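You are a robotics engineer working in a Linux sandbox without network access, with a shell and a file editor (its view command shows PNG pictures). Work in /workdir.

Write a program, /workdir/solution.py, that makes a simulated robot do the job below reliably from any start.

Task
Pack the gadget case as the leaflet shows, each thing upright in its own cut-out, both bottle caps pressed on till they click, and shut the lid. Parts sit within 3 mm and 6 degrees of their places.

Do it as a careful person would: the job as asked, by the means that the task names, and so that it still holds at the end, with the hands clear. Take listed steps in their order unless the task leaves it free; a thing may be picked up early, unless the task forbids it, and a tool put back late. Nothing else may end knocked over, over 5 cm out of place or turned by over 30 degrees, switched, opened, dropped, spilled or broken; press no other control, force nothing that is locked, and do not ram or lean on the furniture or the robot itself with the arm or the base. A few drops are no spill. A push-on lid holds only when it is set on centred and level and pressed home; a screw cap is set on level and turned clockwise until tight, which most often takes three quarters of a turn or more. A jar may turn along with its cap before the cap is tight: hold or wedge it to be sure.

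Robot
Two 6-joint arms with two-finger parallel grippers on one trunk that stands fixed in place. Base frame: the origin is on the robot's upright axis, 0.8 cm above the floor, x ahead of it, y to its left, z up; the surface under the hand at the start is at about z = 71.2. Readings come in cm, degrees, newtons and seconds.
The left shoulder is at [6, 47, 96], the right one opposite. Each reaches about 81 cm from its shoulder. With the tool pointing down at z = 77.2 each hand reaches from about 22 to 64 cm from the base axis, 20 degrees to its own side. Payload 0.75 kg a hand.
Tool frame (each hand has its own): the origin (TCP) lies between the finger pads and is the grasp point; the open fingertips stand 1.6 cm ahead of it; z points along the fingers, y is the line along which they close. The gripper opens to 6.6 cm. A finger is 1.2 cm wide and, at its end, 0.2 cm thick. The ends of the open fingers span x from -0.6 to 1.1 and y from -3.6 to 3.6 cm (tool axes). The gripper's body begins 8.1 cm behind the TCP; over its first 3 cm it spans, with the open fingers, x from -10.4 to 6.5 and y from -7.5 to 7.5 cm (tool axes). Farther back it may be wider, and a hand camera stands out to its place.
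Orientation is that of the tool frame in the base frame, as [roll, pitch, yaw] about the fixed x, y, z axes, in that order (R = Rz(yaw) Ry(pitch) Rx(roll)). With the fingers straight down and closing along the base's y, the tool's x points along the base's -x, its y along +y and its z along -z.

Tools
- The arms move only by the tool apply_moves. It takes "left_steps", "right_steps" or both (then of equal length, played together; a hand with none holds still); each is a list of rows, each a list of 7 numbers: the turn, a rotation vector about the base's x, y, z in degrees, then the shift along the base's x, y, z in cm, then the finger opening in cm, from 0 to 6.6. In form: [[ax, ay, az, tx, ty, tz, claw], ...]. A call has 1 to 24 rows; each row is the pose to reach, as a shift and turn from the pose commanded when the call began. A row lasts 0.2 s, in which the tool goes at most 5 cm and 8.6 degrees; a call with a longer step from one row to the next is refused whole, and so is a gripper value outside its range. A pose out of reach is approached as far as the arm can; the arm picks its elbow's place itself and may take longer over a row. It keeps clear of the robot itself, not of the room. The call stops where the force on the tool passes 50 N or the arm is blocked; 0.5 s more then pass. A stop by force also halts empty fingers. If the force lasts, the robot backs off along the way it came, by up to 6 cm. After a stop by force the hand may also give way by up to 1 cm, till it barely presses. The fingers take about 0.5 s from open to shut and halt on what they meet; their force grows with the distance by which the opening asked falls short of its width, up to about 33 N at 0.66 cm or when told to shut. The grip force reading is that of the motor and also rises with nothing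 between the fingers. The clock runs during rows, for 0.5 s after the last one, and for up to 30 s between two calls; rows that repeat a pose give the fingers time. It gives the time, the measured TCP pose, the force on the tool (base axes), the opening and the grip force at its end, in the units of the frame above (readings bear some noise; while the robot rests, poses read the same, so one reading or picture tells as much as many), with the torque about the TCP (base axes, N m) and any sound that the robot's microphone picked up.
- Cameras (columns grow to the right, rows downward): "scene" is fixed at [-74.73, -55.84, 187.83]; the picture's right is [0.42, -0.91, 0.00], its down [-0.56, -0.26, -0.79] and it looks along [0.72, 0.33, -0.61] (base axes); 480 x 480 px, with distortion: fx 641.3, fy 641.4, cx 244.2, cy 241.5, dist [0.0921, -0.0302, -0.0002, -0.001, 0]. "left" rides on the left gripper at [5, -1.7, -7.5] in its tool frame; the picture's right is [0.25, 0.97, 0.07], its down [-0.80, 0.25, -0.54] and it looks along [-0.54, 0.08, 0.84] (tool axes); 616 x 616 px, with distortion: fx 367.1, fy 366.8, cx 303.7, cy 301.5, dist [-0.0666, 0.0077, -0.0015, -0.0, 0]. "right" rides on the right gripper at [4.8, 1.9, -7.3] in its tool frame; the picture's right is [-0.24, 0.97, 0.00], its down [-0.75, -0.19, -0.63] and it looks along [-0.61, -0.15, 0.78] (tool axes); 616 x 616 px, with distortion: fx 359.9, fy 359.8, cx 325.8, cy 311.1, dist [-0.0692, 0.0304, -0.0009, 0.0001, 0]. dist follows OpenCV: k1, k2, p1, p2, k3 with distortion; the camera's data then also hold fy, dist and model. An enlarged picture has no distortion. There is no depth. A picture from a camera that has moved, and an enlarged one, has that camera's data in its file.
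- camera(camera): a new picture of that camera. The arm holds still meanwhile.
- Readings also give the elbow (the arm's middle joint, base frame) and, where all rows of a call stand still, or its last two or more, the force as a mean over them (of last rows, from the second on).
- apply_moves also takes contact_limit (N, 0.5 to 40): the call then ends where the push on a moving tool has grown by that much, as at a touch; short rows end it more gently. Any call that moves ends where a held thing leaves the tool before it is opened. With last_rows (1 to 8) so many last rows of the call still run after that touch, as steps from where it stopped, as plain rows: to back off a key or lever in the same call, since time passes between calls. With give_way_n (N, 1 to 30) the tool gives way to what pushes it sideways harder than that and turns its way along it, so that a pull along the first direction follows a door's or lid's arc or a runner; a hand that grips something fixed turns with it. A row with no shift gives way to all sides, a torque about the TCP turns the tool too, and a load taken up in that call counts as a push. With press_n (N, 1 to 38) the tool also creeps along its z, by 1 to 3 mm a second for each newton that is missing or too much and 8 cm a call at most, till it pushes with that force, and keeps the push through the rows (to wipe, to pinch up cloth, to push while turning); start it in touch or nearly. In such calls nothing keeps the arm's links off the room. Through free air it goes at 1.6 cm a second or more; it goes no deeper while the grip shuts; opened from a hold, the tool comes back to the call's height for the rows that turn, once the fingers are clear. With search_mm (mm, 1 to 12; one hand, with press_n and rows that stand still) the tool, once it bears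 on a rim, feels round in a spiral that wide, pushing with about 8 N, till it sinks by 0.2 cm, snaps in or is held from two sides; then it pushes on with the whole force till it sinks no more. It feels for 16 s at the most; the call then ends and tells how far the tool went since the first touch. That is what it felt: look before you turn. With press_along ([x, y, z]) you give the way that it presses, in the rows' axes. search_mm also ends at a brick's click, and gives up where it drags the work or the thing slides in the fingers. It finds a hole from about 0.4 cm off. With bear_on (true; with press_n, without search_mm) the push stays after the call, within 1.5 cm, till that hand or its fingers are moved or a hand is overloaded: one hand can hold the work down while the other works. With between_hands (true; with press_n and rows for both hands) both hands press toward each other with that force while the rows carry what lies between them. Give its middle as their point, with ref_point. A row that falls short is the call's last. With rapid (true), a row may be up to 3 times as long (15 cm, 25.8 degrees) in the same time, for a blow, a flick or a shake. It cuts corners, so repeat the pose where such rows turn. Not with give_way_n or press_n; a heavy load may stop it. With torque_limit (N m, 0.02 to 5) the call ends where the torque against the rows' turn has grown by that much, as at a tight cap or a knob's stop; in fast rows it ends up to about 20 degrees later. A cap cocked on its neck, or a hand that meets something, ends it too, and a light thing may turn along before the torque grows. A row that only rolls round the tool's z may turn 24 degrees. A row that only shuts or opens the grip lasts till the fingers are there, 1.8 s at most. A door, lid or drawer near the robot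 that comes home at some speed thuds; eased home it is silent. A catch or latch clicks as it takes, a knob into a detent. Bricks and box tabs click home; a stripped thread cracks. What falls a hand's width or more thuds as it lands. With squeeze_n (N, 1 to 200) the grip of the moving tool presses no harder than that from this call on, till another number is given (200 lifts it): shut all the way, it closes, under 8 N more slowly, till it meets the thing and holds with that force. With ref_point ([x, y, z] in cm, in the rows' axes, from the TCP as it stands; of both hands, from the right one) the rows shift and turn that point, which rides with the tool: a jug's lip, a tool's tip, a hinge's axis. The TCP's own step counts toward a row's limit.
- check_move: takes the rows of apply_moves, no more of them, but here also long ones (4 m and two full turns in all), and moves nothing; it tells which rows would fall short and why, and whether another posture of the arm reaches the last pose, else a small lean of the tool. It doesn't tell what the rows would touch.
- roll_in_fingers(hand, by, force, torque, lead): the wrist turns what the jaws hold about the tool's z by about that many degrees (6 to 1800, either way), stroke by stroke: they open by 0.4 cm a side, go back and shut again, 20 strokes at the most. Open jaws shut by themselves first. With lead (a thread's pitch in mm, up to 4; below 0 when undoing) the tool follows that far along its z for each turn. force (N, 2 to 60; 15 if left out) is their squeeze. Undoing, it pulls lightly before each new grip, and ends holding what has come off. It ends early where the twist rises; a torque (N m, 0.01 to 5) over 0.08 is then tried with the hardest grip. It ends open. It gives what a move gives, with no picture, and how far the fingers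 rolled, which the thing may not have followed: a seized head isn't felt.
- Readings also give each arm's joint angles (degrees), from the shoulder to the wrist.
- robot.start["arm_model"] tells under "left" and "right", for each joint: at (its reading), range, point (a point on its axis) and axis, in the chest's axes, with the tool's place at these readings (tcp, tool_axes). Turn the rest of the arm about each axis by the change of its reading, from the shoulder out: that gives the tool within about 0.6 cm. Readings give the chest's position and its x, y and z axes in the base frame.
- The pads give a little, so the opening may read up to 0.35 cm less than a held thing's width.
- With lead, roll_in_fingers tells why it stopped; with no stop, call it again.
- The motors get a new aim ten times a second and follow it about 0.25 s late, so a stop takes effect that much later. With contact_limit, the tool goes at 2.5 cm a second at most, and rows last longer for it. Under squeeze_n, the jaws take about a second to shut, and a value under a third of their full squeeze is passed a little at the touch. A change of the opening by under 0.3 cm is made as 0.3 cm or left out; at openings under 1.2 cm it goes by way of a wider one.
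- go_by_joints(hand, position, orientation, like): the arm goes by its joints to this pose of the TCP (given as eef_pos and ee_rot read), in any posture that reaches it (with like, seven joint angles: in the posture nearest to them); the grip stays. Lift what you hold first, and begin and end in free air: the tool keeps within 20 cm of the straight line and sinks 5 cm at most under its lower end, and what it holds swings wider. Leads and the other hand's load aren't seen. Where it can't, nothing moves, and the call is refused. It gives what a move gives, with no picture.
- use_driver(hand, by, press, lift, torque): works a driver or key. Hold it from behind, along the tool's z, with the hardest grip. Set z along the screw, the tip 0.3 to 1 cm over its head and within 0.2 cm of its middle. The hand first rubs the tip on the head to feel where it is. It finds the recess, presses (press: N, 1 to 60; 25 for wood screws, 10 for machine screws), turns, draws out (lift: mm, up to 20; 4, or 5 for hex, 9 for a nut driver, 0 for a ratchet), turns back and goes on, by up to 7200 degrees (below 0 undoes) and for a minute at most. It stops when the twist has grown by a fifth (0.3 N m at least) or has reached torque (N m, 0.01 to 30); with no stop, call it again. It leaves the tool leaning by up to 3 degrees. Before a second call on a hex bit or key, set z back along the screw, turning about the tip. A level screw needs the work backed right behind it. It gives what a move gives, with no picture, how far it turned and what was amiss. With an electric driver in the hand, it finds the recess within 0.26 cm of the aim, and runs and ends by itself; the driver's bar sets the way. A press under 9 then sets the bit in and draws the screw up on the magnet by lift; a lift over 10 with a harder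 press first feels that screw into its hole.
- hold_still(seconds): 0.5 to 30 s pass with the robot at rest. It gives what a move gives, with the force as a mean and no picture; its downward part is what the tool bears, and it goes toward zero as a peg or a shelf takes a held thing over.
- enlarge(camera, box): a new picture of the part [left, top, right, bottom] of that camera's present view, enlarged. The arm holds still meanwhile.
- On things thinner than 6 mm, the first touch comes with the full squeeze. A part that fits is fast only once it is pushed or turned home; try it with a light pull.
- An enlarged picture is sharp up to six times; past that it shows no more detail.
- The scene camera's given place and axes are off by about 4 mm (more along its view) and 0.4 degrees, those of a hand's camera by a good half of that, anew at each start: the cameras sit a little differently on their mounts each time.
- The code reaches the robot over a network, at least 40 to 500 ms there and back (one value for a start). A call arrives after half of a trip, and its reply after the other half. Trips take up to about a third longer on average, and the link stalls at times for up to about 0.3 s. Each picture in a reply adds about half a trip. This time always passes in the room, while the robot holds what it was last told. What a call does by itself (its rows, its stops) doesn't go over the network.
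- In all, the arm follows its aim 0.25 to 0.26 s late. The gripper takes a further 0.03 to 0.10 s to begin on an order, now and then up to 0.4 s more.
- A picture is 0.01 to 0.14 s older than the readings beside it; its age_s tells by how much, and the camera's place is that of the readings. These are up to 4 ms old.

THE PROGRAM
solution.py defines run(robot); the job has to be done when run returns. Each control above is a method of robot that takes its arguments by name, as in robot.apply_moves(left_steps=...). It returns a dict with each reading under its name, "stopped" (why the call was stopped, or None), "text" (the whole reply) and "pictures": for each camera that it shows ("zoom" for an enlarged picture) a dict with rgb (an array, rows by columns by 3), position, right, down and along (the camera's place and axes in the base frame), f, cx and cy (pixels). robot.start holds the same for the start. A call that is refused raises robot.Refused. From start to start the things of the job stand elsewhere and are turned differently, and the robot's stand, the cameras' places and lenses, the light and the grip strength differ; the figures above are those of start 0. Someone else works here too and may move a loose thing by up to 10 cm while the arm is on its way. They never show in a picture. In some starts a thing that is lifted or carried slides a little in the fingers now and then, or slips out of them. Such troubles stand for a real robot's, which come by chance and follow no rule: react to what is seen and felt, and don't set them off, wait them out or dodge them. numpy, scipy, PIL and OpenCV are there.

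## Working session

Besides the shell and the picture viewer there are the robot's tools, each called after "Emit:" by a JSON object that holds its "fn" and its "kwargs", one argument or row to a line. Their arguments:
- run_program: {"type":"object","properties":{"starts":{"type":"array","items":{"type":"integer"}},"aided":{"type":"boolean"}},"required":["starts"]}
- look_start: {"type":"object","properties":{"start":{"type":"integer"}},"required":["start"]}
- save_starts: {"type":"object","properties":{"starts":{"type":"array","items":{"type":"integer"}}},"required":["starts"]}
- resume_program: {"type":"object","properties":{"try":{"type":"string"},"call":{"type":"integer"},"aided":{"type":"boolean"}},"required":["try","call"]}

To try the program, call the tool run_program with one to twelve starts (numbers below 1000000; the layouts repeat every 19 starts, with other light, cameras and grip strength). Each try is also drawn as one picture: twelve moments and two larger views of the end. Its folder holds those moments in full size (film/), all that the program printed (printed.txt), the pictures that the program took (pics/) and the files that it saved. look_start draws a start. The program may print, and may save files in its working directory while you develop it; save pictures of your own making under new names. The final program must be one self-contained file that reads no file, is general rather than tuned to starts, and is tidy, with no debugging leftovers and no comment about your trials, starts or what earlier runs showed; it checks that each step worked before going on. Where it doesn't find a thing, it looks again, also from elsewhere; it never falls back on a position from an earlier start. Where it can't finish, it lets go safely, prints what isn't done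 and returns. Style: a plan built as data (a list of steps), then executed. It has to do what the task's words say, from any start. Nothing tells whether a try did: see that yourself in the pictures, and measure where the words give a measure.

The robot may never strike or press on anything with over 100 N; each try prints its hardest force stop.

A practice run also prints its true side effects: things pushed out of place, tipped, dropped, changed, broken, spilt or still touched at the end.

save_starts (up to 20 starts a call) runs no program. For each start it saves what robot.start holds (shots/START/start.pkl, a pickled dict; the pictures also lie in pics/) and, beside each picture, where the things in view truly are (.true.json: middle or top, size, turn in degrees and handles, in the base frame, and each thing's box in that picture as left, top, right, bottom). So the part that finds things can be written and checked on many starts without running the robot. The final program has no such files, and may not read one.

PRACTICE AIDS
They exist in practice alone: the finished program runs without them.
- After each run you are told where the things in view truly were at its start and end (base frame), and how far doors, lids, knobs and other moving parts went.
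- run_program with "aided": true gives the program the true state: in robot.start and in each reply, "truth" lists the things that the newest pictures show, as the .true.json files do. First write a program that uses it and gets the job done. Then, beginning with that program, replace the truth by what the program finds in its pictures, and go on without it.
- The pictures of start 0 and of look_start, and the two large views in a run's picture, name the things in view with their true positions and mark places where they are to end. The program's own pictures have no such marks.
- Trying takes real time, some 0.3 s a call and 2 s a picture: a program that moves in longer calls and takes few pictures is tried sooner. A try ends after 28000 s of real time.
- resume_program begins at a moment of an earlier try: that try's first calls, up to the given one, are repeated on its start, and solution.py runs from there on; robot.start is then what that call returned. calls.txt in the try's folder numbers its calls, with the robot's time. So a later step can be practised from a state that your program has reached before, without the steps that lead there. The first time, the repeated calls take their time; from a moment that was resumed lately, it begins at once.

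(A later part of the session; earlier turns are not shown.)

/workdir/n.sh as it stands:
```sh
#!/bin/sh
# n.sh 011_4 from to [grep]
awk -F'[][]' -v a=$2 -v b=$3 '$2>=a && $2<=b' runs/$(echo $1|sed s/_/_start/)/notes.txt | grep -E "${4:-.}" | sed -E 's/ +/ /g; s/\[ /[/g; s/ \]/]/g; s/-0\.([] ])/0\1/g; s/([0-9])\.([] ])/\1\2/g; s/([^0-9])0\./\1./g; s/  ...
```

```bash
cd /workdir && ./n.sh 032_60 560 640; python verify.py 032
```

```text
[561] pa r [-.02 -.05 -.04] [0 0 -.4] F [-5 2 1] w 6.56
[564] pa r [.07 .01 .05] [.1 -.1 -.1] F [6 1 -1] w 6.56
[566] gold cap m.83 s12 [-.04 0 -.02] [-.2 .1 0]
[566] gold cap m.87 s12 [.05 0 -.01] [0 0 0]
[566] gold cap m.84 s12 [0 .01 -.01] [0 .2 0]
[566] gold cap m.85 s12 [-.06 -.03 0] [-.1 0 0]
[566] gold cap m.92 s12 [.05 -.01 0] [.1 -.1 0]
[566] gold cap m.86 s12 [.01 .04 0] [0 .1 0]
[566] gold cap m.85 s10 [0 -.01 -.02] [0 -.1 0]
[566] gold cap m.92 s10 [.1 .01 -.01] [-.1 -.2 0]
[566] gold cap m.89 s10 [.05 .04 0] [-.1 0 0]
[566] gold cap m.84 s10 [-.06 -.03 0] [.1 0 0]
[566] gold cap m.92 s10 [.05 -.01 0] [0 -.1 0]
[566] gold cap m.89 s10 [.01 .04 0] [-.1 .1 0]
[566] EXAMINED (array([33.8 , -49.25, 71.87]), 0, -57, False) [1.66 1.33]
[566] case m.00 s0 [0 0 0] [0 0 0]
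[566] case m.00 s0 [0 0 0] [0 0 0]
[566] case m.00 s0 [0 0 0] [0 0 0]
[566] case m.00 s0 [0 0 0] [0 0 0]
[566] case m.68 s40 [-.39 .06 -.06] [0 .2 .3]
[566] case m.70 s40 [-.5 -.07 .04] [0 .3 .5]
[566] lid m.00 s0 [0 0 0] [0 0 0]
[566] lid m.00 s0 [0 0 0] [0 0 0]
[566] lid m.00 s0 [0 0 0] [0 0 0]
[566] lid m.00 s0 [0 0 0] [0 0 0]
[566] lid m.74 s83 [-.23 .18 .13] [-.1 0 .3]
[566] lid m.77 s83 [-.16 .13 .04] [.1 -1.1 .5]
[566] earbud case m.00 s0 [0 0 0] [0 0 0]
[566] earbud case m.00 s0 [0 0 0] [0 0 0]
[566] earbud case m.00 s0 [0 0 0] [0 0 0]
[566] earbud case m.00 s0 [0 0 0] [0 0 0]
[566] earbud case m.00 s0 [0 0 0] [0 0 0]
[566] earbud case m.00 s0 [0 0 0] [0 0 0]
[566] card reader m.78 s13 [-.02 .03 -.01] [0 0 .2]
[566] card reader m.75 s13 [-.03 .01 -.06] [-.5 .1 -.1]
[566] card reader m.76 s14 [-.02 .18 .02] [.1 .1 .2]
[566] card reader m.71 s16 [.29 -.2 -.08] [.8 -.1 .3]
[566] card reader m.68 s6 [-.04 -.05 -.02] [-.1 0 .1]
[566] card reader m.68 s6 [-.07 -.09 .01] [-.1 0 1.2]
[566] cable reel m.00 s0 [0 0 0] [0 0 0]
[566] cable reel m.00 s0 [0 0 0] [0 0 0]
[566] cable reel m.00 s0 [0 0 0] [0 0 0]
[566] cable reel m.00 s0 [0 0 0] [0 0 0]
[566] cable reel m.00 s0 [0 0 0] [0 0 0]
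[566] cable reel m.00 s0 [0 0 0] [0 0 0]
[566] mint tin m.00 s0 [0 0 0] [0 0 0]
[566] mint tin m.00 s0 [0 0 0] [0 0 0]
[566] mint tin m.00 s0 [0 0 0] [0 0 0]
[566] mint tin m.00 s0 [0 0 0] [0 0 0]
[566] mint tin m.00 s0 [0 0 0] [0 0 0]
[566] mint tin m.00 s0 [0 0 0] [0 0 0]
[566] gold cap m.75 s12 [-.02 0 -.01] [0 0 0]
[566] gold cap m.75 s12 [-.02 -.04 -.07] [-.1 -.1 -.2]
[566] gold cap m.79 s12 [.01 -.04 0] [0 -.1 0]
[566] gold cap m.79 s12 [.01 -.05 0] [.1 -.5 .3]
[566] gold cap m.70 s12 [-.01 .07 -.01] [0 .1 0]
[566] gold cap m.72 s12 [.02 .09 -.09] [.1 .1 -.3]
[566] insert m.86 s70 [-.04 .16 -.05] [-.1 -.1 0]
[566] insert m.85 s71 [-.05 .16 -.07] [0 -.3 -.1]
[566] insert m.87 s71 [-.07 .13 -.01] [-.1 -.1 0]
[566] insert m.87 s76 [-.04 .12 -.07] [.2 -.2 -.1]
[566] insert m.82 s134 [-.08 .16 -.02] [-.1 -.1 .2]
[566] insert m.82 s135 [-.08 .16 -.02] [-.1 -.2 .2]
[566] PICK gold cap right [33.8 -49.25 71.87] w 2.08 tool z [-.1 .15 -.98] x [.53 -.83 -.18]
[567] pa r [-.1 .06 -.02] [.3 .2 0] F [-5 1 0] w 3.36
[568] gold cap m.70 s12 [.05 .02 0] [0 0 0]
[568] gold cap m.65 s12 [.05 .02 -.02] [.2 -.3 -1.2]
[569] pa r [-.17 .04 -.03] [.2 .4 -.1] F [0 -1 2] w 3.36
[570] gold cap m.80 s12 [-.02 .02 -.01] [0 0 0]
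[570] gold cap m.80 s12 [-.02 .03 -.03] [.2 -.2 -1.3]
[571] pa r [-.12 .01 .02] [.2 .4 .1] F [-4 0 2] w 3.36
[572] grip .0 -> 1.94 33.1
[573] pa r [-.08 .08 -.07] [.2 0 .2] F [-2 1 -4] w 1.94
[573] PUT gold cap cologne [0 0 5.28] -135 depth 1.22
[574] pa r [-.05 -.05 -.07] [-.1 .2 0] F [-6 -4 1] w 1.94
[575] pa r [.11 .01 -.05] [0 -.2 .1] F [-4 -6 1] w 1.94
[576] gold cap m.76 s7 [0 -.02 .04] [.3 -.2 .1]
[576] gold cap m.78 s12 [-1.19 -1.42 -1.99] [.5 -9.5 .2]
[576] gold cap m.57 s12 [-1.03 -1.22 -1.92] [2 8.1 .4]
[576] case m.53 s34 [.27 -.14 .03] [-.2 -.3 -.4]
[576] case m.55 s35 [.1 -.04 -.21] [.1 .2 -1.2]
[577] pa r [.01 .05 -.03] [.3 .1 .1] F [2 2 2] w 1.94
[578] gold cap m.69 s7 [.01 -.03 .04] [.6 -.2 .2]
[578] gold cap m.34 s11 [-.91 -.88 -.58] [.2 14.9 -1.1]
[578] gold cap m.59 s11 [-.64 -.91 -.17] [12.3 29.8 -4.7]
[578] case m.58 s29 [-.14 .05 -.1] [.2 .2 -.5]
[578] case m.62 s29 [-.19 .07 -.14] [.1 .2 -.9]
[579] gl r [.05 .12 .31] [.4 -.2 -.2] F [-4 -3 8] w 1.94 push 2
[580] grip 2.74 -> 2.74 .1
[581] pa r [-.03 .03 .09] [.2 -.2 -.1] F [0 -1 -4] w 2.74
[582] case m.50 s34 [-.05 .04 -.1] [.1 .1 0]
[582] case m.55 s33 [0 .01 -.14] [.1 .1 .4]
[582] gold cap m.68 s12 [.07 .11 .13] [-.1 .1 0]
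[582] gold cap m.70 s12 [-.2 -.17 .58] [.3 -5.1 .4]
[582] STEP press_home
[582] PRESS gold cap
[583] pa r [-.04 .01 .07] [.1 .1 -.1] F [6 7 -2] w .0
[584] pa r [-.11 .05 -.01] [.3 .2 0] F [5 8 -3] w .0
[585] case m.68 s23 [.18 -.03 .02] [0 -.2 .3]
[585] case m.68 s23 [.18 -.03 .03] [0 0 .3]
[586] pa r [.07 -.03 .01] [.3 0 .2] F [1 2 2] w .0
[587] gl r [-.02 -.13 .19] [0 0 .1] F [-1 -2 6] w .0 push 2
[588] be r [-.01 -.04 -.03] [-.1 0 0] F [-2 -4 9] w .0 push 6
[589] bd r F [-1 -3 8] push 6
[590] be r [-.02 -.03 -.02] [-.1 0 0] F [-2 -4 10] w .0 push 10
[591] bd r F [-2 -4 10] push 10
[592] be r [.02 .01 -.01] [0 0 0] F [1 0 14] w .0 push 14
[593] REPLY None ['heard: snap']
[593] bd r F [-4 -6 14] push 14
[594] pr r [.01 .02 .03] [.1 0 0] F [3 3 3] w .0 push 2
[595] pa r [0 .01 -.15] [.1 -.1 -.1] F [0 0 -4] w .0
[595] STEP pack
[595] PICK insert right [49.47 -42.44 72.18] w 4.72 tool z [0 0 -1] x [-.07 -1 0]
[596] pa r [.01 .14 .15] [.2 0 .2] F [9 8 -1] w 6.0
[597] pa r [.35 1.69 .65] [.3 -1.2 2.5] F [9 8 0] w 6.0
[598] pa r [-.14 -.01 -.11] [.2 .3 -.1] F [-8 -6 -1] w 6.0
[598] TROUBLE something is in the way of the right hand
[598] PICK insert right [49.47 -42.44 72.18] w 4.72 tool z [0 0 -1] x [.07 1 0]
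[599] pa r [.12 .02 .06] [.1 -.2 .1] F [7 4 -2] w 6.0
[600] pa r [.09 -.04 .1] [-.2 -.2 .2] F [7 1 -2] w 6.0
[601] pa r [.06 -.12 .06] [0 -.1 .4] F [5 1 -2] w 6.0
[602] insert m.10 s111 [-.06 -.22 0] [.2 -.1 -.4]
[602] insert m.35 s112 [-.61 -.45 -.08] [-.1 0 -8.2]
[602] TROUBLE the insert is not where it was
[602] SEARCH insert
[603] pa r [-.05 -.13 .1] [-.2 0 -.2] F [4 2 -1] w 6.6
[605] pa r [-.03 .04 -.09] [0 .2 .2] F [-8 0 -1] w 6.6
[607] pa r [.1 .08 -.04] [.1 -.2 -.1] F [7 0 0] w 6.6
[608] case m.04 s7 [-.02 .15 .1] [.2 0 0]
[608] case m.06 s7 [-.03 .22 .03] [0 0 -.2]
[608] case m.00 s0 [0 0 0] [0 0 0]
[608] case m.00 s0 [0 0 0] [0 0 0]
[608] case m.03 s7 [-.01 .12 .07] [.1 0 -.1]
[608] case m.06 s7 [-.02 .18 .02] [.1 .1 -.7]
[608] case m.03 s36 [-.07 .1 .08] [.1 0 0]
[608] case m.04 s32 [-.5 -.15 -.05] [.2 0 -3]
[608] lid m.00 s0 [0 0 0] [0 0 0]
[608] lid m.00 s0 [0 0 0] [0 0 0]
[608] lid m.00 s0 [0 0 0] [0 0 0]
[608] lid m.00 s0 [0 0 0] [0 0 0]
[608] lid m.08 s114 [.31 -.07 -.01] [.3 0 0]
[608] lid m.12 s119 [1.29 -.29 -.22] [-.8 0 -1.1]
[608] earbud case m.00 s0 [0 0 0] [0 0 0]
[608] earbud case m.00 s0 [0 0 0] [0 0 0]
[608] earbud case m.00 s0 [0 0 0] [0 0 0]
[608] earbud case m.00 s0 [0 0 0] [0 0 0]
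[608] earbud case m.00 s0 [0 0 0] [0 0 0]
[608] earbud case m.00 s0 [0 0 0] [0 0 0]
[608] card reader m.19 s12 [.1 .08 -.04] [.1 0 .1]
[608] card reader m.33 s14 [.82 -.5 -.01] [0 -.4 -6.5]
[608] card reader m.00 s0 [0 0 0] [0 0 0]
[608] card reader m.00 s0 [0 0 0] [0 0 0]
[608] card reader m.13 s19 [-.36 -.24 .03] [-.3 0 .2]
[608] card reader m.25 s23 [.51 -1.69 -.14] [-.4 -.1 -7.3]
[608] cable reel m.00 s0 [0 0 0] [0 0 0]
[608] cable reel m.00 s0 [0 0 0] [0 0 0]
[608] cable reel m.00 s0 [0 0 0] [0 0 0]
[608] cable reel m.00 s0 [0 0 0] [0 0 0]
[608] cable reel m.00 s0 [0 0 0] [0 0 0]
[608] cable reel m.00 s0 [0 0 0] [0 0 0]
[608] mint tin m.00 s0 [0 0 0] [0 0 0]
[608] mint tin m.00 s0 [0 0 0] [0 0 0]
[608] mint tin m.00 s0 [0 0 0] [0 0 0]
[608] mint tin m.00 s0 [0 0 0] [0 0 0]
[608] mint tin m.00 s0 [0 0 0] [0 0 0]
[608] mint tin m.00 s0 [0 0 0] [0 0 0]
[608] insert m.83 s121 [-.11 -.47 -.04] [0 -.1 -2.2]
[608] insert m.83 s121 [.01 -.02 -.03] [.1 -.1 0]
[608] insert m.84 s145 [.05 .02 -.02] [0 0 .2]
[608] insert m.83 s129 [0 -.03 -.03] [-.1 -.1 .1]
[608] insert m.28 s144 [-.07 -.65 .02] [-.1 .3 -2.3]
[608] insert m.31 s142 [-.01 .3 -.01] [-.2 .3 7.7]
[608] insert m.29 s132 [.13 .15 -.04] [.3 0 -2]
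[608] insert m.31 s150 [.27 .35 .03] [-.4 .1 8]
[608] insert m.31 s145 [.51 -.21 -.03] [0 .1 -2.1]
[608] insert m.31 s144 [-.76 .09 -.01] [.4 .2 7.9]
[608] SEARCH card reader
[609] pa r [.17 -.05 .06] [-.2 -.3 0] F [4 3 0] w 6.6
[611] pa r [.04 -.08 -.17] [.2 .1 .2] F [-6 -1 -2] w 6.6
[613] pa r [.02 .1 .06] [-.1 -.3 .1] F [4 2 1] w 6.6
[614] case m.08 s64 [.26 .01 .1] [0 -.2 -.1]
[614] case m.08 s60 [-.44 .52 -.03] [.1 .1 -1.1]
[615] pa r [0 .04 -.01] [-.1 -.2 .2] F [-4 -4 -2] w 6.6
[616] pa r [-.1 -.06 .01] [-.1 -.2 -.2] F [-4 -8 -3] w 6.6
[618] pa r [.06 .01 .18] [.4 -.2 0] F [1 3 -1] w 6.6
[619] case m.21 s120 [-.43 .54 -.02] [-.1 -.2 1.3]
[619] case m.34 s114 [1.31 .69 -.7] [-.1 0 6.4]
[620] pa r [.03 -.08 0] [-.1 -.1 .1] F [-5 -10 -4] w 6.6
[621] case m.24 s158 [.52 -.04 -.17] [.1 .2 1.4]
[621] case m.29 s149 [.84 -.88 .31] [0 0 -3.7]
[622] pa r [.12 .06 .06] [.2 -.2 -.1] F [5 9 5] w 6.6
[624] pa r [-.01 .04 .19] [.1 0 0] F [4 4 3] w 6.6
[625] shell m.23 s82 [-.02 .22 -.08] [.2 -.1 -.1]
[625] shell m.34 s98 [-.01 -.03 -.01] [0 0 0]
[625] shell m.24 s82 [-.02 .24 -.09] [.2 -.1 -.1]
[625] shell m.34 s98 [0 -.02 -.01] [0 0 .1]
[625] shell m.20 s82 [-.01 .2 -.06] [.2 -.1 -.1]
[625] shell m.32 s101 [.01 -.03 -.04] [0 0 -.1]
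[625] shell m.20 s82 [-.03 .26 -.08] [.2 -.1 0]
[625] shell m.32 s101 [-.01 .03 -.04] [.1 0 0]
[625] shell m.13 s95 [.08 -.08 .06] [-.1 0 .3]
[625] shell m.15 s116 [-.11 .03 -.05] [0 .1 .4]
[625] shell m.14 s95 [.14 -.19 .1] [-.2 0 .1]
[625] shell m.16 s115 [-.15 .03 -.07] [0 .1 .3]
[625] shell m.15 s96 [.19 -.17 .1] [-.2 -.1 -.1]
[625] shell m.20 s125 [-.18 .2 -.09] [.2 .1 0]
[625] shell m.16 s96 [.17 -.24 .1] [-.2 0 0]
[625] shell m.21 s125 [-.2 .14 -.11] [.2 .1 .1]
[625] shell m.21 s82 [-.02 .23 -.09] [.2 -.1 -.1]
[625] shell m.33 s100 [-.01 -.02 -.02] [0 0 .1]
[625] shell m.22 s82 [-.08 .18 -.11] [.2 0 -.1]
[625] shell m.33 s100 [-.06 -.07 -.04] [0 .1 .1]
[625] shell m.20 s82 [-.03 .21 -.08] [.2 -.1 -.1]
[625] shell m.32 s100 [-.01 -.04 -.02] [0 0 .1]
[625] shell m.20 s82 [-.09 .17 -.1] [.2 0 -.1]
[625] shell m.33 s100 [-.07 -.08 -.05] [0 .1 .1]
[625] shell m.21 s82 [0 .18 -.04] [.1 -.1 -.1]
[625] shell m.33 s100 [.01 -.04 -.01] [0 0 0]
[625] shell m.21 s82 [-.08 .15 -.07] [.1 0 -.1]
[625] shell m.33 s100 [-.06 -.08 -.05] [0 .1 0]
[625] shell m.21 s82 [-.02 .19 -.04] [.1 -.1 0]
[625] shell m.32 s101 [-.01 -.03 -.03] [0 0 .1]
[625] shell m.20 s82 [-.05 .14 -.05] [.1 0 0]
[625] shell m.32 s101 [-.05 -.07 -.05] [0 .1 0]
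[625] shell m.20 s82 [-.01 .2 -.05] [.1 -.1 0]
[625] shell m.33 s101 [.01 -.03 -.04] [0 0 0]
[625] shell m.21 s82 [-.08 .16 -.07] [.2 0 0]
[625] shell m.33 s101 [-.06 -.06 -.06] [0 .1 0]
[625] shell m.34 s76 [.05 .07 0] [0 0 .3]
[625] shell m.50 s83 [.05 -.16 .01] [-.2 .1 .3]
[625] shell m.34 s76 [.06 .03 .01] [0 0 .1]
[625] shell m.51 s83 [.05 -.23 .01] [-.2 .1 -.1]
[625] shell m.33 s76 [.04 .08 -.01] [0 0 .3]
[625] shell m.51 s83 [.03 -.16 .01] [-.2 .1 .3]
[625] shell m.34 s77 [.07 .03 .02] [0 0 .1]
[625] shell m.50 s84 [.06 -.23 .01] [-.2 .1 -.1]
[625] shell m.33 s77 [.04 .06 0] [0 0 .3]
[625] shell m.50 s84 [.04 -.16 0] [-.1 .1 .2]
[625] shell m.34 s77 [.05 .02 .01] [0 0 .1]
[625] shell m.50 s84 [.04 -.23 0] [-.1 .1 -.1]
[625] shell m.33 s77 [.03 .08 -.01] [0 0 .4]
[625] shell m.49 s85 [.03 -.15 0] [-.2 .1 .4]
[625] shell m.33 s77 [.06 .02 .02] [0 0 .1]
[625] shell m.50 s85 [.05 -.24 0] [-.2 .1 -.1]
[625] shell m.33 s77 [.03 .08 -.01] [0 0 .4]
[625] shell m.49 s85 [.03 -.15 0] [-.1 .1 .3]
[625] shell m.33 s77 [.07 .03 .03] [0 0 .1]
[625] shell m.50 s85 [.06 -.24 .01] [-.2 .1 -.1]
[625] shell m.32 s77 [.03 .1 0] [0 0 .4]
[625] shell m.49 s85 [.03 -.15 0] [-.2 .1 .3]
[625] shell m.32 s78 [.1 .02 .05] [-.1 0 .1]
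[625] shell m.49 s85 [.08 -.26 .02] [-.2 .1 -.1]
[625] TROUBLE the case is not to be seen
[625] case m.01 s13 [-.04 -.01 -.02] [0 0 0]
[625] case m.01 s13 [.19 .04 .02] [0 0 .4]
[625] case m.08 s64 [.27 0 .1] [0 -.3 -.1]
[625] case m.08 s62 [-.18 .25 .09] [-.4 -.2 2.4]
[625] case m.07 s154 [.08 -.11 -.06] [-.2 0 .1]
[625] case m.08 s153 [.43 -.13 -.06] [-1.2 -.4 -2.7]
[625] lid m.00 s0 [0 0 0] [0 0 0]
[625] lid m.00 s0 [0 0 0] [0 0 0]
[625] lid m.05 s37 [.11 .01 .07] [0 -.1 0]
[625] lid m.06 s34 [-.27 .39 0] [-1.7 0 -.9]
[625] lid m.10 s109 [-.25 -.06 -.25] [-.3 .2 -.3]
[625] lid m.12 s107 [-.45 .34 -.2] [-.1 .7 -.6]
[625] earbud case m.00 s0 [0 0 0] [0 0 0]
[625] earbud case m.00 s0 [0 0 0] [0 0 0]
[625] earbud case m.00 s0 [0 0 0] [0 0 0]
[625] earbud case m.00 s0 [0 0 0] [0 0 0]
[625] earbud case m.88 s14 [.02 -.06 -.07] [0 .1 0]
[625] earbud case m.88 s14 [.02 -.07 -.06] [-.2 .1 -.3]
[625] cable reel m.00 s0 [0 0 0] [0 0 0]
[625] cable reel m.00 s0 [0 0 0] [0 0 0]
[625] cable reel m.00 s0 [0 0 0] [0 0 0]
[625] cable reel m.00 s0 [0 0 0] [0 0 0]
[625] cable reel m.61 s26 [-.01 .01 -.01] [0 0 0]
[625] cable reel m.61 s26 [.02 .11 -.05] [-.3 .1 .1]
[625] mint tin m.00 s0 [0 0 0] [0 0 0]
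[625] mint tin m.00 s0 [0 0 0] [0 0 0]
[625] mint tin m.00 s0 [0 0 0] [0 0 0]
[625] mint tin m.00 s0 [0 0 0] [0 0 0]
[625] mint tin m.81 s23 [-.07 .02 -.05] [0 0 0]
[625] mint tin m.83 s23 [.02 .25 -.14] [-.5 -.2 -.7]
[625] insert m.66 s137 [.04 .09 .02] [0 .2 0]
[625] insert m.72 s139 [-.01 .12 .07] [0 1.9 -.1]
[625] insert m.78 s62 [.06 .09 -.04] [-.1 0 0]
[625] insert m.79 s63 [.11 .08 -.08] [.2 .2 -.3]
[625] insert m.80 s76 [.02 .1 -.01] [-.1 0 0]
[625] insert m.81 s76 [.02 .1 -.03] [-.4 -.3 .1]
[625] card reader m.53 s23 [.2 .31 -.01] [0 0 -.5]
[625] card reader m.52 s23 [0 .05 -.01] [0 0 0]
[625] card reader m.44 s9 [-.07 .01 0] [0 0 -1]
[625] card reader m.00 s0 [0 0 0] [0 0 0]
[625] card reader m.51 s23 [.05 .07 -.01] [-.1 0 3.7]
[625] card reader m.62 s23 [-.05 -.03 -.01] [0 0 -1.1]
[625] card reader m.55 s23 [.01 -.06 0] [0 0 -.7]
[625] card reader m.43 s23 [.12 -.52 -.02] [0 -.1 -.9]
[625] card reader m.38 s23 [.11 -.02 .01] [0 0 .3]
[625] card reader m.59 s23 [.32 .1 0] [0 0 .4]
[625] card reader m.56 s23 [-.33 .17 -.03] [0 0 .2]
[625] card reader m.61 s23 [0 0 0] [0 0 0]
[625] card reader m.56 s23 [-.38 .02 -.04] [0 0 1.1]
[625] card reader m.41 s23 [-.05 .03 0] [0 0 .8]
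[625] card reader m.42 s21 [.31 -.27 0] [0 0 .6]
[625] card reader m.38 s23 [.16 .54 .01] [0 0 .4]
[625] card reader m.42 s21 [-.04 .01 0] [0 0 -.1]
[625] card reader m.13 s10 [-.06 -.15 -.01] [0 0 .2]
[625] card reader m.60 s23 [-.44 .13 -.03] [.1 -.1 4.3]
[625] card reader m.53 s23 [.13 .14 -.02] [-.1 0 1.7]
[625] card reader m.63 s23 [.07 .1 -.01] [.1 0 -.5]
[625] card reader m.61 s23 [.01 .01 -.03] [.1 -.1 .1]
[625] card reader m.36 s21 [-.04 .18 0] [.1 0 8.7]
[625] card reader m.44 s18 [.08 -.21 0] [0 0 -.3]
[625] card reader m.28 s19 [.29 -.07 0] [0 0 -.1]
[625] card reader m.33 s23 [-.03 -.19 -.01] [0 0 .1]
[625] card reader m.44 s18 [0 -.05 0] [0 0 0]
[625] PICK insert right [47.51 -48.99 72.15] w 4.72 tool z [0 0 -1] x [.21 .98 0]
[626] pa r [-.06 -.07 -.15] [-.3 .3 0] F [-2 0 0] w 6.0
[627] pa r [.05 -.08 -.01] [-.3 -.2 .3] F [2 0 3] w 6.0
[628] insert m.82 s103 [-.04 .01 -.03] [0 0 0]
[628] insert m.82 s103 [-.04 0 -.04] [.1 0 0]
[629] pa r [0 .02 -.01] [.1 -.2 0] F [2 0 2] w 6.0
[630] insert m.79 s97 [.01 0 -.03] [0 0 0]
[630] insert m.79 s97 [.01 0 -.03] [0 .1 0]
[631] pa r [-.11 -.07 -.04] [-.2 .2 -.1] F [0 0 2] w 6.0
[632] grip .0 -> 4.28 4.3
[633] pa r [-.17 -.05 -.05] [-.2 .4 0] F [-1 0 -4] w 4.28
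[633] PUT insert case [-4.2 0 3.72] 0 depth 1.3
[634] pa r [-.1 -.62 -.13] [-.7 .5 -1.1] F [-9 -5 -1] w 4.28
[634] INJECT insert
[635] REPLY None ['heard: thud']
[638] TROUBLE the insert slipped out of the fingers
[638] SEARCH insert
[639] pa r [.1 -.02 -.03] [-.1 -.2 .1] F [5 4 0] w 6.6
032_start59 t 2119 ['flashlight [-0.1  0.3  0.2] yaw 0.0 tilt 0 @807'] 163:thud 212:thud 464:snap 519:snap 797:click
032_start60 t 2867 ['insert [ 11.6 -30.8  -3.1] yaw 10.0 tilt 0 @842', 'earbud case [-25.6   6.2  -3.4] yaw 131.0 tilt 0 @842', 'card reader [  1.8 -41.   -3.4] yaw 7.0 tilt 0 @842', 'cable reel [-42.2  15.   -3.4] yaw 0.0 tilt 0 @842', 'mint tin [-32.4  20.3  -3.4] yaw 35.0 tilt 0 @842', 'gold cap [0.1 0.1 0.3] yaw 0.0 tilt 0 @842', 'blue cap unseen'] 534:snap 546:thud 593:snap 635:thud
032_start61 t 3555 ['gold cap [-0.   0.1  0.3] yaw 0.0 tilt 0 @1310', 'blue cap [-0.2 -0.   0.4] yaw 0.0 tilt 0 @1168'] 396:snap 1033:snap 1299:click
032_start62 t 2048 ['flashlight [0.1 0.3 0.2] yaw 0.0 tilt 0 @766', 'gold cap [-0.1  0.1  0.3] yaw 0.0 tilt 0 @766', 'blue cap [0.  0.  0.3] yaw 0.0 tilt 0 @766'] 324:thud 409:snap 482:snap 497:thud 678:thud 755:click
032_start63 t 2050 ['insert [ 19.2 -29.3  -3.1] yaw 172.0 tilt 0 @711', 'lip balm [-5.3 -2.5  1.2] yaw 0.0 tilt 90 @711', 'earbud case [13.8 12.  -3.4] yaw 92.0 tilt 0 @711', 'card reader [ -0.2 -29.3  -3.4] yaw 117.0 tilt 0 @711', 'cable reel [-5.  36.  -3.4] yaw 0.0 tilt 0 @711', 'mint tin [ 3.  31.3 -3.4] yaw 11.0 tilt 0 @711', 'gold cap [ -9.9 -48.3  -5. ] yaw 0.0 tilt 0 @711', 'blue cap unseen'] 
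032_start64 t 2833 ['insert [ 17.1 -29.6  -3.2] yaw 173.0 tilt 0 @854', 'folding charger [-6.1 19.1  0. ] yaw 179.0 tilt 0 @854', 'fast charger [-1.2 41.3  0. ] yaw 86.0 tilt 0 @854', 'mouse [  0.7 -18.   -0.2] yaw 139.0 tilt 95 @854', 'cologne [  0.3 -41.9   0. ] yaw 0.0 tilt 0 @854', 'lip balm [  0.7 -41.8   0. ] yaw 0.0 tilt 0 @854', 'adaptor [-18.9  37.9   0. ] yaw 4.0 tilt 0 @854', 'flashlight [ 0.6 36.2  0. ] yaw 0.0 tilt 0 @854', 'mist bottle [-7.2 40.   0. ] yaw 30.0 tilt 0 @854', 'earbud case [11.8 15.8 -3.5] yaw 64.0 tilt 0 @854', 'card reader [  3.3 -37.3  -3.5] yaw 58.0 tilt 0 @854', 'cable reel [-4.9 34.  -3.5] yaw 0.0 tilt 0 @854', 'mint tin [-2.  35.  -3.5] yaw 144.0 tilt 0 @854', 'gold cap [ -6.7 -50.9  -5.1] yaw 0.0 tilt 0 @854', 'blue cap unseen'] 
```

```bash
cd /workdir && cat src/d_arm.py src/e_space.py
```

```text
# ---------------------------------------------------------------- the arms

UPPER_ARM, ELBOW_BEND, FOREARM, HAND = 30.585, 11.227, 30., 19.974
JOINT_RANGE = np.array([(-170, -100, 21, -170, 5, -172), (170, 68.5, 170, 170, 122, 172)])
FINGERS_DOWN = pose(pitch=180)
WIDE_OPEN = 6.6
# The ball (x, y, z, radius) that fills the bracket on the back of the hand.
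BRACKET = (-8, 0, -12.7, 3.6)
# How far readings are apt to be off. Joints: offsets, give per N m, play (degrees);
# then twists of the shoulder's stand and of the camera's mount.
ERROR_SIZES = np.r_[0.6, 1, 1, 2, 2, 2, 0, 0.2, 0.3, 1.5, 1.5, 2, 0, 0, 0, 0.4, 0.4, 0.4,
                    0.4, 0.4, 0.4, 0.005, 0.005, 0, 0.08, 0.08, 0.08, 0.004, 0.004, 0.004]


class Linkage:
    """An arm's geometry, both as it is read and as it truly stands."""

    def __init__(self, side, mount):
        self.side, self.mount = side, mount
        self.shoulder = pose(6, 47 * side, 96)
        self.errors = np.zeros(len(ERROR_SIZES))

    def frames(self, q):
        """The frames at the six joints, then the tool's."""
        waist = self.shoulder @ pose(yaw=-self.side * q[0])
        upper = waist @ pose(pitch=q[1] + ELBOW_BEND)
        elbow = upper @ pose(z=UPPER_ARM, pitch=q[2] - ELBOW_BEND)
        roll = elbow @ pose(z=FOREARM, yaw=-self.side * q[3])
        wrist = roll @ pose(pitch=q[4])
        hand = wrist @ pose(yaw=-self.side * q[5])
        return np.array([waist, upper, elbow, roll, wrist, hand, hand @ pose(z=HAND)])

    def screws(self, frames):
        """The twist of a turn by one radian, a column for each joint."""
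        axes = frames[range(6), :3, [2, 1, 1, 2, 1, 2]]
        axes[[0, 3, 5]] *= -self.side
        return np.c_[np.cross(frames[:6, :3, 3], axes), axes].T

    def gravity(self, q):
        """The torque of the arm's weight on each joint, in N m."""
        frames = self.frames(q)
        at = frames[:, :3, 3]
        centres = np.array([(at[1] + 2 * at[2]) / 3, (at[2] + at[3]) / 2,
                            moved(frames[6], np.array([-1.5, 0, -11]))])
        masses = (np.arange(6) <= np.c_[[1, 2, 5]]) * np.c_[[0.8, 0.75, 0.85]]
        screws = self.screws(frames)
        rise = screws[2] + centres[:, 1:2] * screws[3] - centres[:, :1] * screws[4]
        return -0.0981 * (masses * rise).sum(0)

    def angles(self, tool):
        """The joint angles for a pose of the tool (or for many), stretched out if it is too far."""
        x, y, z = np.moveaxis((tool - self.shoulder)[..., :3, 3] - HAND * tool[..., :3, 2], -1, 0)
        span = np.clip(np.sqrt(x * x + y * y + z * z), 5, UPPER_ARM + FOREARM - 1e-3)
        waist, dip = np.arctan2(y, x), np.arctan2(np.hypot(x, y), z)
        up, down = (np.arccos((a * a + span * span - b * b) / (2 * a * span))
                    for a, b in ((UPPER_ARM, FOREARM), (FOREARM, UPPER_ARM)))
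        (cw, sw), (cd, sd) = ((np.cos(a), np.sin(a)) for a in (waist, dip + down))
        x, y, z = np.moveaxis(tool[..., :3, :3], (-2, -1), (0, 1))
        x, y = cw * x + sw * y, cw * y - sw * x
        x, z = cd * x - sd * z, sd * x + cd * z
        q = [-self.side * waist, dip - up, up + down, -self.side * np.arctan2(y[2], x[2]),
             np.arccos(np.clip(z[2], -1, 1)), -self.side * np.arctan2(z[1], -z[0])]
        return np.degrees(np.stack(q, -1)) + (0, -ELBOW_BEND, ELBOW_BEND, 0, 0, 0)

    def bending(self, q):
        """How the joints' errors add to their readings."""
        torque = self.gravity(q)
        return np.c_[np.eye(6), np.diag(torque), np.diag(np.tanh(torque * (1, 1, 1, 20, 20, 100)))]

    def stand(self):
        return self.shoulder @ twist(self.errors[18:24]) @ inv(self.shoulder)

    def true_frames(self, q):
        return self.stand() @ self.frames(q + self.bending(q) @ self.errors[:18])

    def camera(self, q):
        return self.true_frames(q)[6] @ self.mount @ twist(self.errors[24:])

    def camera_rates(self, q):
        """The camera's twist for each of the errors."""
        return np.c_[self.screws(self.true_frames(q)) @ np.radians(self.bending(q)),
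                     adjoint(self.shoulder), adjoint(self.camera(q))]

    def solve_roughly(self, tools):
        return self.angles(inv(self.stand()) @ tools) - self.errors[:6]

    def solve(self, tool):
        """The readings at which the tool truly has this pose."""
        q = self.solve_roughly(tool)
        return q - self.bending(q)[:, 6:] @ self.errors[6:18]


def leeway(q):
    """The least angle by which a joint stays within its range."""
    return np.minimum(q - JOINT_RANGE[0], JOINT_RANGE[1] - q).min(-1)


def eased(count):
    """Shares of a way that starts and ends gently."""
    share = np.arange(1, count + 1) / count
    return share * share * (3 - 2 * share)


class Arm(Linkage):
    """Drives an arm, making up for the sag and the friction of its joints."""

    GIVE = np.array([0.3, 0.154, 0.16, 0.9, 0.7, 0])
    PUSH_SHARE = np.array([1, 1.55, 1.55, 0.8, 0.8, 1])
    FRICTION = np.array([0.27, 0.2, 0.4, 0.12, 0.08, 0.28])
    LOAD_FRICTION = np.array([0, 0.068, 0, 0, 0, 0])

    def __init__(self, robot, name):
        super().__init__(1 if name == "left" else -1, None)
        self.robot, self.name = robot, name
        self.claw, self.push, self.heard_click = WIDE_OPEN, 0., False
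        self.load = self.hold = self.aim = self.partner = None
        self.read(robot.start)
        self.mount = inv(self.reading) @ told_pose(robot.start["pictures"][name])

    @property
    def pose(self):
        return self.true_frames(self.q)[6]

    def read(self, reply):
        self.reading = pose(*reply[self.name + "_eef_pos"], *reply[self.name + "_ee_rot"][::-1])
        self.q = self.angles(self.reading)
        self.opening, self.force = reply[self.name + "_grip_width"], reply[self.name + "_wrist_force"]
        self.heard_click |= any(sound in str(reply.get("heard")) for sound in ("click", "snap"))

    def take_aim(self, rise):
        """Gives the motors a known aim a little above the tool, for rows count from their aim."""
        aim = raised(self.reading, rise)
        self.aim, self.push = np.clip(self.angles(aim), *JOINT_RANGE), 0.
        aim = self.frames(self.aim)[6]
        self.read(self.robot.go_by_joints(
            hand=self.name, position=aim[:3, 3].tolist(), like=np.insert(self.aim, 2, 0).tolist(),
            orientation=Rotation.from_matrix(aim[:3, :3]).as_euler("xyz", degrees=True).tolist()))

    def send(self, aims, **options):
        """Plays one row for each aim of the joints."""
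        before, rows = self.frames(self.aim)[6], []
        for aim in aims:
            tool = self.frames(aim)[6]
            turn = np.degrees(untwist(tool @ inv(before))[3:])
            rows.append(np.r_[turn, (tool - before)[:3, 3], self.claw].round(5).tolist())
        reply = self.robot.apply_moves(**{self.name + "_steps": rows}, **options)
        self.read(reply)
        self.aim = aims[-1]
        fault = reply["stopped"] or "out of reach" in reply["text"] and "a pose was out of reach"
        if self.load and (self.opening < 0.25 or "left the tool" in str(fault)):
            lost, self.load, self.claw = self.load, None, min(WIDE_OPEN, self.opening + 0.5)
            row = norm(np.subtract(aims, self.q), axis=1).argmin()
            lost.put(self.true_frames(aims[max(0, row - 3)])[6] @ lost.local)
            lost.put(None)
            lost.has_fallen = lost.was_dropped = True
            fault = f"the {lost.name} slipped out of the fingers"
        if fault:
            self.read(self.robot.apply_moves(**{self.name + "_steps": [[0] * 6 + [self.claw]] * 3}))
            self.take_aim(1.5)
            self.partner.take_aim(0.5)
            raise Trouble(fault)

    def torques(self, q, push):
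        """What the joints bear while the fingertips push down with so many newtons."""
        frames, force = self.frames(q), np.array([0, 0, push])
        wrench = np.r_[force, np.cross(moved(frames[6], Fingers.TIP), force)]
        return self.gravity(q) + self.PUSH_SHARE * (wrench @ self.screws(frames)) / 100

    def follow(self, path, push=0.):
        """Goes through these readings and ends with this push."""
        lead, aims = self.aim - self.q + self.GIVE * self.torques(self.q, self.push), [self.aim]
        pushes = np.linspace(self.push, push, len(path) + 1)[1:]
        if push < self.push:
            pushes = np.maximum(push, self.push - 7 * np.arange(1, len(path) + 1))
        for last, q, self.push in zip((self.q, *path), path, pushes):
            torque = self.torques(q, self.push)
            band = self.FRICTION + self.LOAD_FRICTION * abs(torque)
            lead = np.clip(lead + 12 * (q - last), -band, band)
            aim = q - self.GIVE * torque + lead
            step = untwist(inv(self.frames(aims[-1])[6]) @ self.frames(aim)[6])
            aims.extend(np.linspace(aims[-1], aim, 2 + int(max(norm(step[:3]) / 4.6, norm(step[3:]) / 0.14)))[1:])
        for part in np.array_split(aims[1:] + aims[-1:], math.ceil(len(aims) / 24)):
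            self.send(part)

    def bear_down(self, push):
        """Pushes down where the fingertips rest, and lets the push lean a little to all sides."""
        self.follow([self.q] * 2, push)
        turn = np.linspace(0, 3 * math.pi, 16)
        sway = 0.025 * push * np.sqrt(np.sin(turn / 3)) * np.exp(1j * turn)
        self.send([self.aim + (0, 0, 0, at.real, at.imag, 0) for at in sway])

    def pass_freely(self, path):
        """Goes through these readings, or back again if something is in the way."""
        start, was_free = self.q, not self.push
        self.follow(path)
        if was_free and norm((self.pose - self.true_frames(path[-1])[6])[:3, 3]) > 1.2:
            self.follow(np.r_[path[::-1], [start]])
            raise Trouble(f"something is in the way of the {self.name} hand")

    def swing(self, goal):
        """Turns the joints evenly to these readings."""
        start = self.q
        tools = [self.frames(q)[6] for q in np.linspace(start, goal, 11)]
        steps = np.array([untwist(inv(a) @ b) for a, b in zip(tools, tools[1:])])
        rows = 15 * max(norm(steps[:, :3], axis=1).max() / 3.3, norm(steps[:, 3:], axis=1).max() / 0.115)
        legs = 1 + int(rows / 20)
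        for end in np.linspace(start, goal, legs + 1)[1:]:
            self.pass_freely(self.q + np.outer(eased(3 + int(rows / legs)), end - self.q))

    def glide(self, *goals, speed=8., push=0.):
        """Takes the tool straight to one pose after the other, at so many cm a second."""
        tools = []
        for start, goal in zip((self.pose, *goals), goals):
            way = untwist(inv(start) @ goal)
            rows = 3 + int(max(5 * norm(way[:3]) / speed, 16 * norm(way[3:])))
            tools.extend(start @ twist(np.outer(eased(rows), way)))
        if push:
            self.follow(self.path(tools), push)
        else:
            self.pass_freely(self.path(tools))

    def path(self, tools):
        """The readings for these poses of the tool."""
        path = np.array([self.solve(tool) for tool in tools])
        if leeway(path[-1]) < -1:
            raise Trouble(f"the {self.name} arm does not reach")
        return path

    def open(self, opening):
        self.claw = float(min(opening, WIDE_OPEN))
        self.send([self.aim] * 4)

    def shut(self, squeeze):
        self.claw = 0.
        self.send([self.aim] * 4, squeeze_n=squeeze)

    def release(self, frame, holder=None):
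        """Lets go of the load, which then stands at this pose."""
        thing, self.load = self.load, None
        thing.put(frame, holder)
        self.open(self.opening + (2 if thing.is_soft else 0.8))

    def view_of(self, picture, camera):
        """A view without the part that the fingers fill."""
        view = View(picture, camera)
        view.cover(self.camera(self.q) @ inv(self.mount), Fingers(self.opening).solids, int(picture["f"] / 70))
        view.arm, view.q = self, self.q
        return view

    def look(self):
        return self.view_of(self.robot.camera(camera=self.name)["pictures"][self.name], self.camera(self.q))

    def zoom(self, view, points):
        """An enlarged view of the part of the present one that shows these points."""
        middle, radius = cv2.minEnclosingCircle(np.float32(view.project(np.eye(4), points)))
        half = min(radius + 25, len(view.rgb) / 2)
        middle = np.clip(middle, half, len(view.rgb) - half)
        box = np.r_[middle - half, middle + half].astype(int).tolist()
        picture = self.robot.enlarge(camera=self.name, box=box)["pictures"]["zoom"]
        return self.view_of(picture, view.camera @ inv(view.told) @ told_pose(picture))

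    def balls(self, opening):
        """Centres and radii of balls that fill the hand, in the tool's frame."""
        balls = [(*self.mount[:3, 3], 1.8), BRACKET, (-5, 0, -13.5, 3.1),
                 (0, 0, -12.5, 3.8), (0, 0, -16, 3.8), (0, 0, -20, 4.5)]
        balls += [(x, y, -9.6, 1.8) for x in (-1.2, 0.8) for y in np.linspace(-6.4, 6.4, 9)]
        for solid in Fingers(opening).solids:
            sections = solid.points.reshape(-1, 4, 3)[:, [0, 1, 3, 2]]
            sections = np.concatenate([sections, (sections + np.roll(sections, 1, 1))[:, ::2] / 2], 1)
            for a, b in zip(sections, sections[1:]):
                count = 12 if len(sections) == 2 else 3
                balls += [(*point, 0) for point in np.linspace(a, b, count).reshape(-1, 3)]
        return np.array(balls)

    def bulk(self):
        """The balls of the hand as it is now, with those of its load."""
        balls = self.balls(self.opening)
        return np.r_[balls, skin(self.load, self.load.local)] if self.load else balls

    def lowest(self, tool):
        balls = self.bulk()
        return (moved(tool, balls[:, :3])[:, 2] - balls[:, 3]).min()


class Calibration:
    """The arms' errors, the things' scale and the bed's height that suit all sightings best.

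    An anchor is a place (x, y, yaw) where a body stood still while it was sighted."""

    def __init__(self, arms):
        self.arms = arms
        self.sizes = np.r_[0.03, 1.5, ERROR_SIZES, ERROR_SIZES]
        self.expected = np.r_[0.96, 72, 0 * ERROR_SIZES, 0 * ERROR_SIZES]
        self.values = self.expected.copy()
        self.sightings = []
        Body.scale = self.values[0]

    @property
    def bed(self):
        return self.values[1]

    def new_anchor(self, frame):
        place = np.r_[frame[:2, 3], heading(frame)]
        self.sizes = np.r_[self.sizes, 5, 5, 20]
        self.expected, self.values = np.r_[self.expected, place], np.r_[self.values, place]
        return len(self.values) - 3

    def anchored(self, anchor, height=0.):
        x, y, yaw = self.values[anchor:anchor + 3]
        return pose(x, y, self.bed + height, yaw)

    def share(self, arm):
        first = 2 + self.arms.index(arm) * len(ERROR_SIZES)
        return slice(first, first + len(ERROR_SIZES))

    def add(self, view, body, fit, anchor, height=0.):
        """Takes in the fit of a level body that stands so high over the bed."""
        arm, q = view.arm, view.q
        ray = (inv(fit.pose) @ view.camera)[:3, 3]
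        error = 0.08 / body.size.max()
        jitter = (spread(fit.pose, 0.03, 0.1, arm.true_frames(q)[5])
                  + spread(fit.pose, 0.02, math.degrees(error)))
        jitter[:3, :3] += error ** 2 * np.outer(ray, ray)
        soften = inv(np.eye(6) + fit.information @ jitter)
        self.sightings.append((arm, q, inv(view.camera) @ fit.pose, Body.scale, anchor, height,
                               soften @ fit.information, soften @ fit.pull))

    def improve(self):
        normal = np.eye(len(self.values))
        slope = (self.expected - self.values) / np.maximum(self.sizes, 1e-9)
        for arm, q, sighted, scale, anchor, height, information, pull in self.sightings:
            place = self.anchored(anchor, height)
            foreseen = inv(arm.camera(q)) @ place
            foreseen[:3, 3] *= scale / Body.scale
            miss = untwist(inv(sighted) @ foreseen)
            rates = np.zeros((6, len(self.values)))
            rates[:3, 0] = inv(foreseen)[:3, 3] / Body.scale
            rates[2, 1], rates[5, anchor + 2] = 1, math.radians(1)
            rates[:2, anchor:anchor + 2] = place[:2, :2].T
            rates[:, self.share(arm)] = -adjoint(inv(place)) @ arm.camera_rates(q)
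            rates *= self.sizes
            trust = (1 + miss @ information @ miss / 20) ** -0.5
            normal += trust * rates.T @ information @ rates
            slope += trust * rates.T @ (pull - information @ miss)
        self.values = self.values + self.sizes * np.linalg.solve(normal, slope)
        Body.scale = self.values[0]
        for arm in self.arms:
            arm.errors = self.values[self.share(arm)]
# ---------------------------------------------------------------- keeping clear

TALLEST = 7.5
ROOM, TIGHT = 1.6, 0.2
# How far ahead and how high the shelf on the robot's trunk reaches.
SHELF = (16, 84.5)


def skin(body, frame):
    """Balls of no size on a body's outline, for clearance tests."""
    rings = [along(ring(body.size, body.size[0] * body.is_round, z), 0.8)[0]
             for z in np.linspace(0, body.solids[0].points[:, 2].max(), 3)]
    return np.pad(moved(body.sized(frame), np.concatenate(rings)), ((0, 0), (0, 1)))


class Obstacles:
    """The bodies where they are now, over a level floor."""

    def __init__(self, bodies, floor):
        self.floor = floor
        pieces = [(body.pose, body.scale, solid) for body in bodies for solid in body.solids]
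        corners = [moved(frame, scale * solid.points) for frame, scale, solid in pieces]
        self.low, self.high = (np.reshape([f(c, 0) for c in corners], (-1, 3)) for f in (np.min, np.max))
        self.certainty = np.array([solid.certainty for _, _, solid in pieces])
        self.facets = np.reshape([frame[:3, :3] @ FACETS for frame, _, _ in pieces], (-1,) + FACETS.shape)
        self.support = np.reshape([(c @ f).max(0) for c, f in zip(corners, self.facets)],
                                  (-1, FACETS.shape[1]))

    def clearance(self, frames, balls):
        """The gap, up to ROOM, round a forearm and the balls that ride on its tool."""
        centres = np.r_[moved(frames[6], balls[:, :3]), np.linspace(*frames[2:4, :3, 3], 7)]
        radii = np.r_[balls[:, 3], [4.] * 7]
        reach = (radii + ROOM)[:, None, None]
        i, j = np.nonzero(((centres[:, None] + reach > self.low)
                           & (centres[:, None] - reach < self.high)).all(2))
        gaps = ((centres[i, None] @ self.facets[j])[:, 0] - self.support[j]).max(1) - radii[i]
        gaps = np.maximum(gaps, TIGHT + self.certainty[j] * (gaps - TIGHT))
        over = np.minimum(centres[:, 2] - self.floor, (centres[:, ::2] - SHELF).max(1))
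        return min(gaps.min(initial=ROOM), (over - radii).min())


def swept(balls, tool):
    """The balls of a hand on its way from above down to just over this pose."""
    near, nearer = ((inv(tool) @ backed(tool, way))[:3, 3] for way in (2.5, 0.5))
    return np.concatenate([balls + (*near, 0), balls + (*nearer, 0)]
                          + [balls[balls[:, 3] > 0] + (*(near + rise * tool[2, :3]), 0)
                             for rise in np.arange(1.5, 8, 1.5)])


def widened(image, radius):
    return cv2.dilate(image, cv2.getStructuringElement(cv2.MORPH_ELLIPSE, (2 * round(radius) + 1,) * 2))


class Relief:
    """What a thing would come down on: maps in the case's unscaled frame.

    They give the height, the gap to be left over it, and whether it is firm and level."""

    CELL, HALF = 0.2, 75

    def __init__(self, scene, thing, sunk=0.):
        self.frame, self.sunk = scene.case.sized(scene.case.pose), sunk
        low, high = (f(thing.solids[0].points, 0) * thing.scale for f in (np.min, np.max))
        self.rind = min(0.7, (high - low).min() / 2)
        self.core = np.array(list(product(*(np.linspace(a, b, 2 + int(b - a))
                                            for a, b in zip(low + self.rind, high - self.rind)))))
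        back, firm = inv(self.frame), scene.trays + scene.case.family()
        maps = np.zeros((round(2 * self.HALF / self.CELL),) * 2 + (3,), np.float32)

        def paint(points, *values):
            corners = np.int32((points[:, :2] + self.HALF) / self.CELL + 0.5)
            cv2.fillConvexPoly(maps, cv2.convexHull(corners), values)

        maps[..., 1] = 2
        for body in scene.trays + sorted(scene.bodies(thing), key=lambda body: body.pose[2, 3]):
            frame, is_firm = back @ body.sized(body.pose), int(body in firm)
            for solid in body.solids:
                points = moved(frame, solid.points)
                paint(points, points[:, 2].max(), 1 - is_firm, 0)
                paint(points[solid.points[:, 2] > solid.points[:, 2].max() - 0.01],
                      points[:, 2].max(), 1 - is_firm, is_firm)
            for cut_out in body.cut_outs if is_firm else ():
                mouth = moved(frame, cut_out.rings[2])
                paint(mouth, mouth[0, 2] - 0.8, 0, 0)
        self.height, self.gap, self.is_firm = cv2.split(maps)
        self.ground = widened(self.height, 0.4 / self.CELL)

    def cells(self, points):
        x, y = np.moveaxis(np.int32((points[..., :2] + self.HALF) / self.CELL + 0.5), -1, 0)
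        return y * len(self.height) + x

    def resting_heights(self, turn, places):
        """How high in the room the thing rests at each place when it has this turn."""
        back, points = inv(self.frame), self.core @ turn[:3, :3].T
        round_about = self.cells(points @ back[:3, :3].T) - self.cells(np.zeros(2))
        under = self.ground.take(self.cells(moved(back, places))[:, None] + round_about, mode="clip")
        return self.frame[2, 3] + self.rind - self.sunk + (Body.scale * under - points[:, 2]).max(1)


def route(arm, goal, obstacles, balls):
    """Joint readings to pass on a clear way to the goal: the shortest of some random detours.

    A load is kept over the bed."""
    lever = np.array([1, 0.9, 0.6, 0.3, 0.3, 0.2])
    nearest = min(36, arm.pose[0, 3] - 2, arm.true_frames(goal)[6, 0, 3] - 2) if arm.load else 17

    def clearance(q):
        frames = arm.true_frames(q)
        return min(obstacles.clearance(frames, balls), frames[6, 0, 3] - nearest)

    ends = [(q, clearance(q)) for q in (arm.q, goal)]

    def is_clear(way):
        points = np.concatenate([np.linspace(a, b, 2 + int(norm((b - a) * lever) / 1.5))
                                 for a, b in zip(way, way[1:])])
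        return all(clearance(q) > min(ROOM, *(gap + 0.1 * norm((q - end) * lever)
                                              for end, gap in ends)) - 0.4
                   for q in random.permutation(points))

    random = np.random.default_rng(0)
    ways = [np.array([arm.q, goal])]
    for size in np.linspace(2, 22, 400):
        shares = np.sort(random.uniform(-0.15, 1.15, random.integers(1, 3))).clip(0, 1)
        detour = random.normal((0, -1, 0.5, 0, 0, 0), (0.3, 0.6, 0.7, 0.3, 0.7, 1.5), (len(shares), 6))
        stops = arm.q + np.outer(shares, goal - arm.q) + size * detour
        ways.append(np.array([arm.q, *stops.clip(JOINT_RANGE[0] + 3, JOINT_RANGE[1] - 3), goal]))
    for way in sorted(ways, key=lambda w: norm(np.diff(w, axis=0) * lever, axis=1).sum() + 4 * len(w)):
        if is_clear(way):
            return way[1:]
    raise Trouble(f"the {arm.name} arm has no clear way")
```

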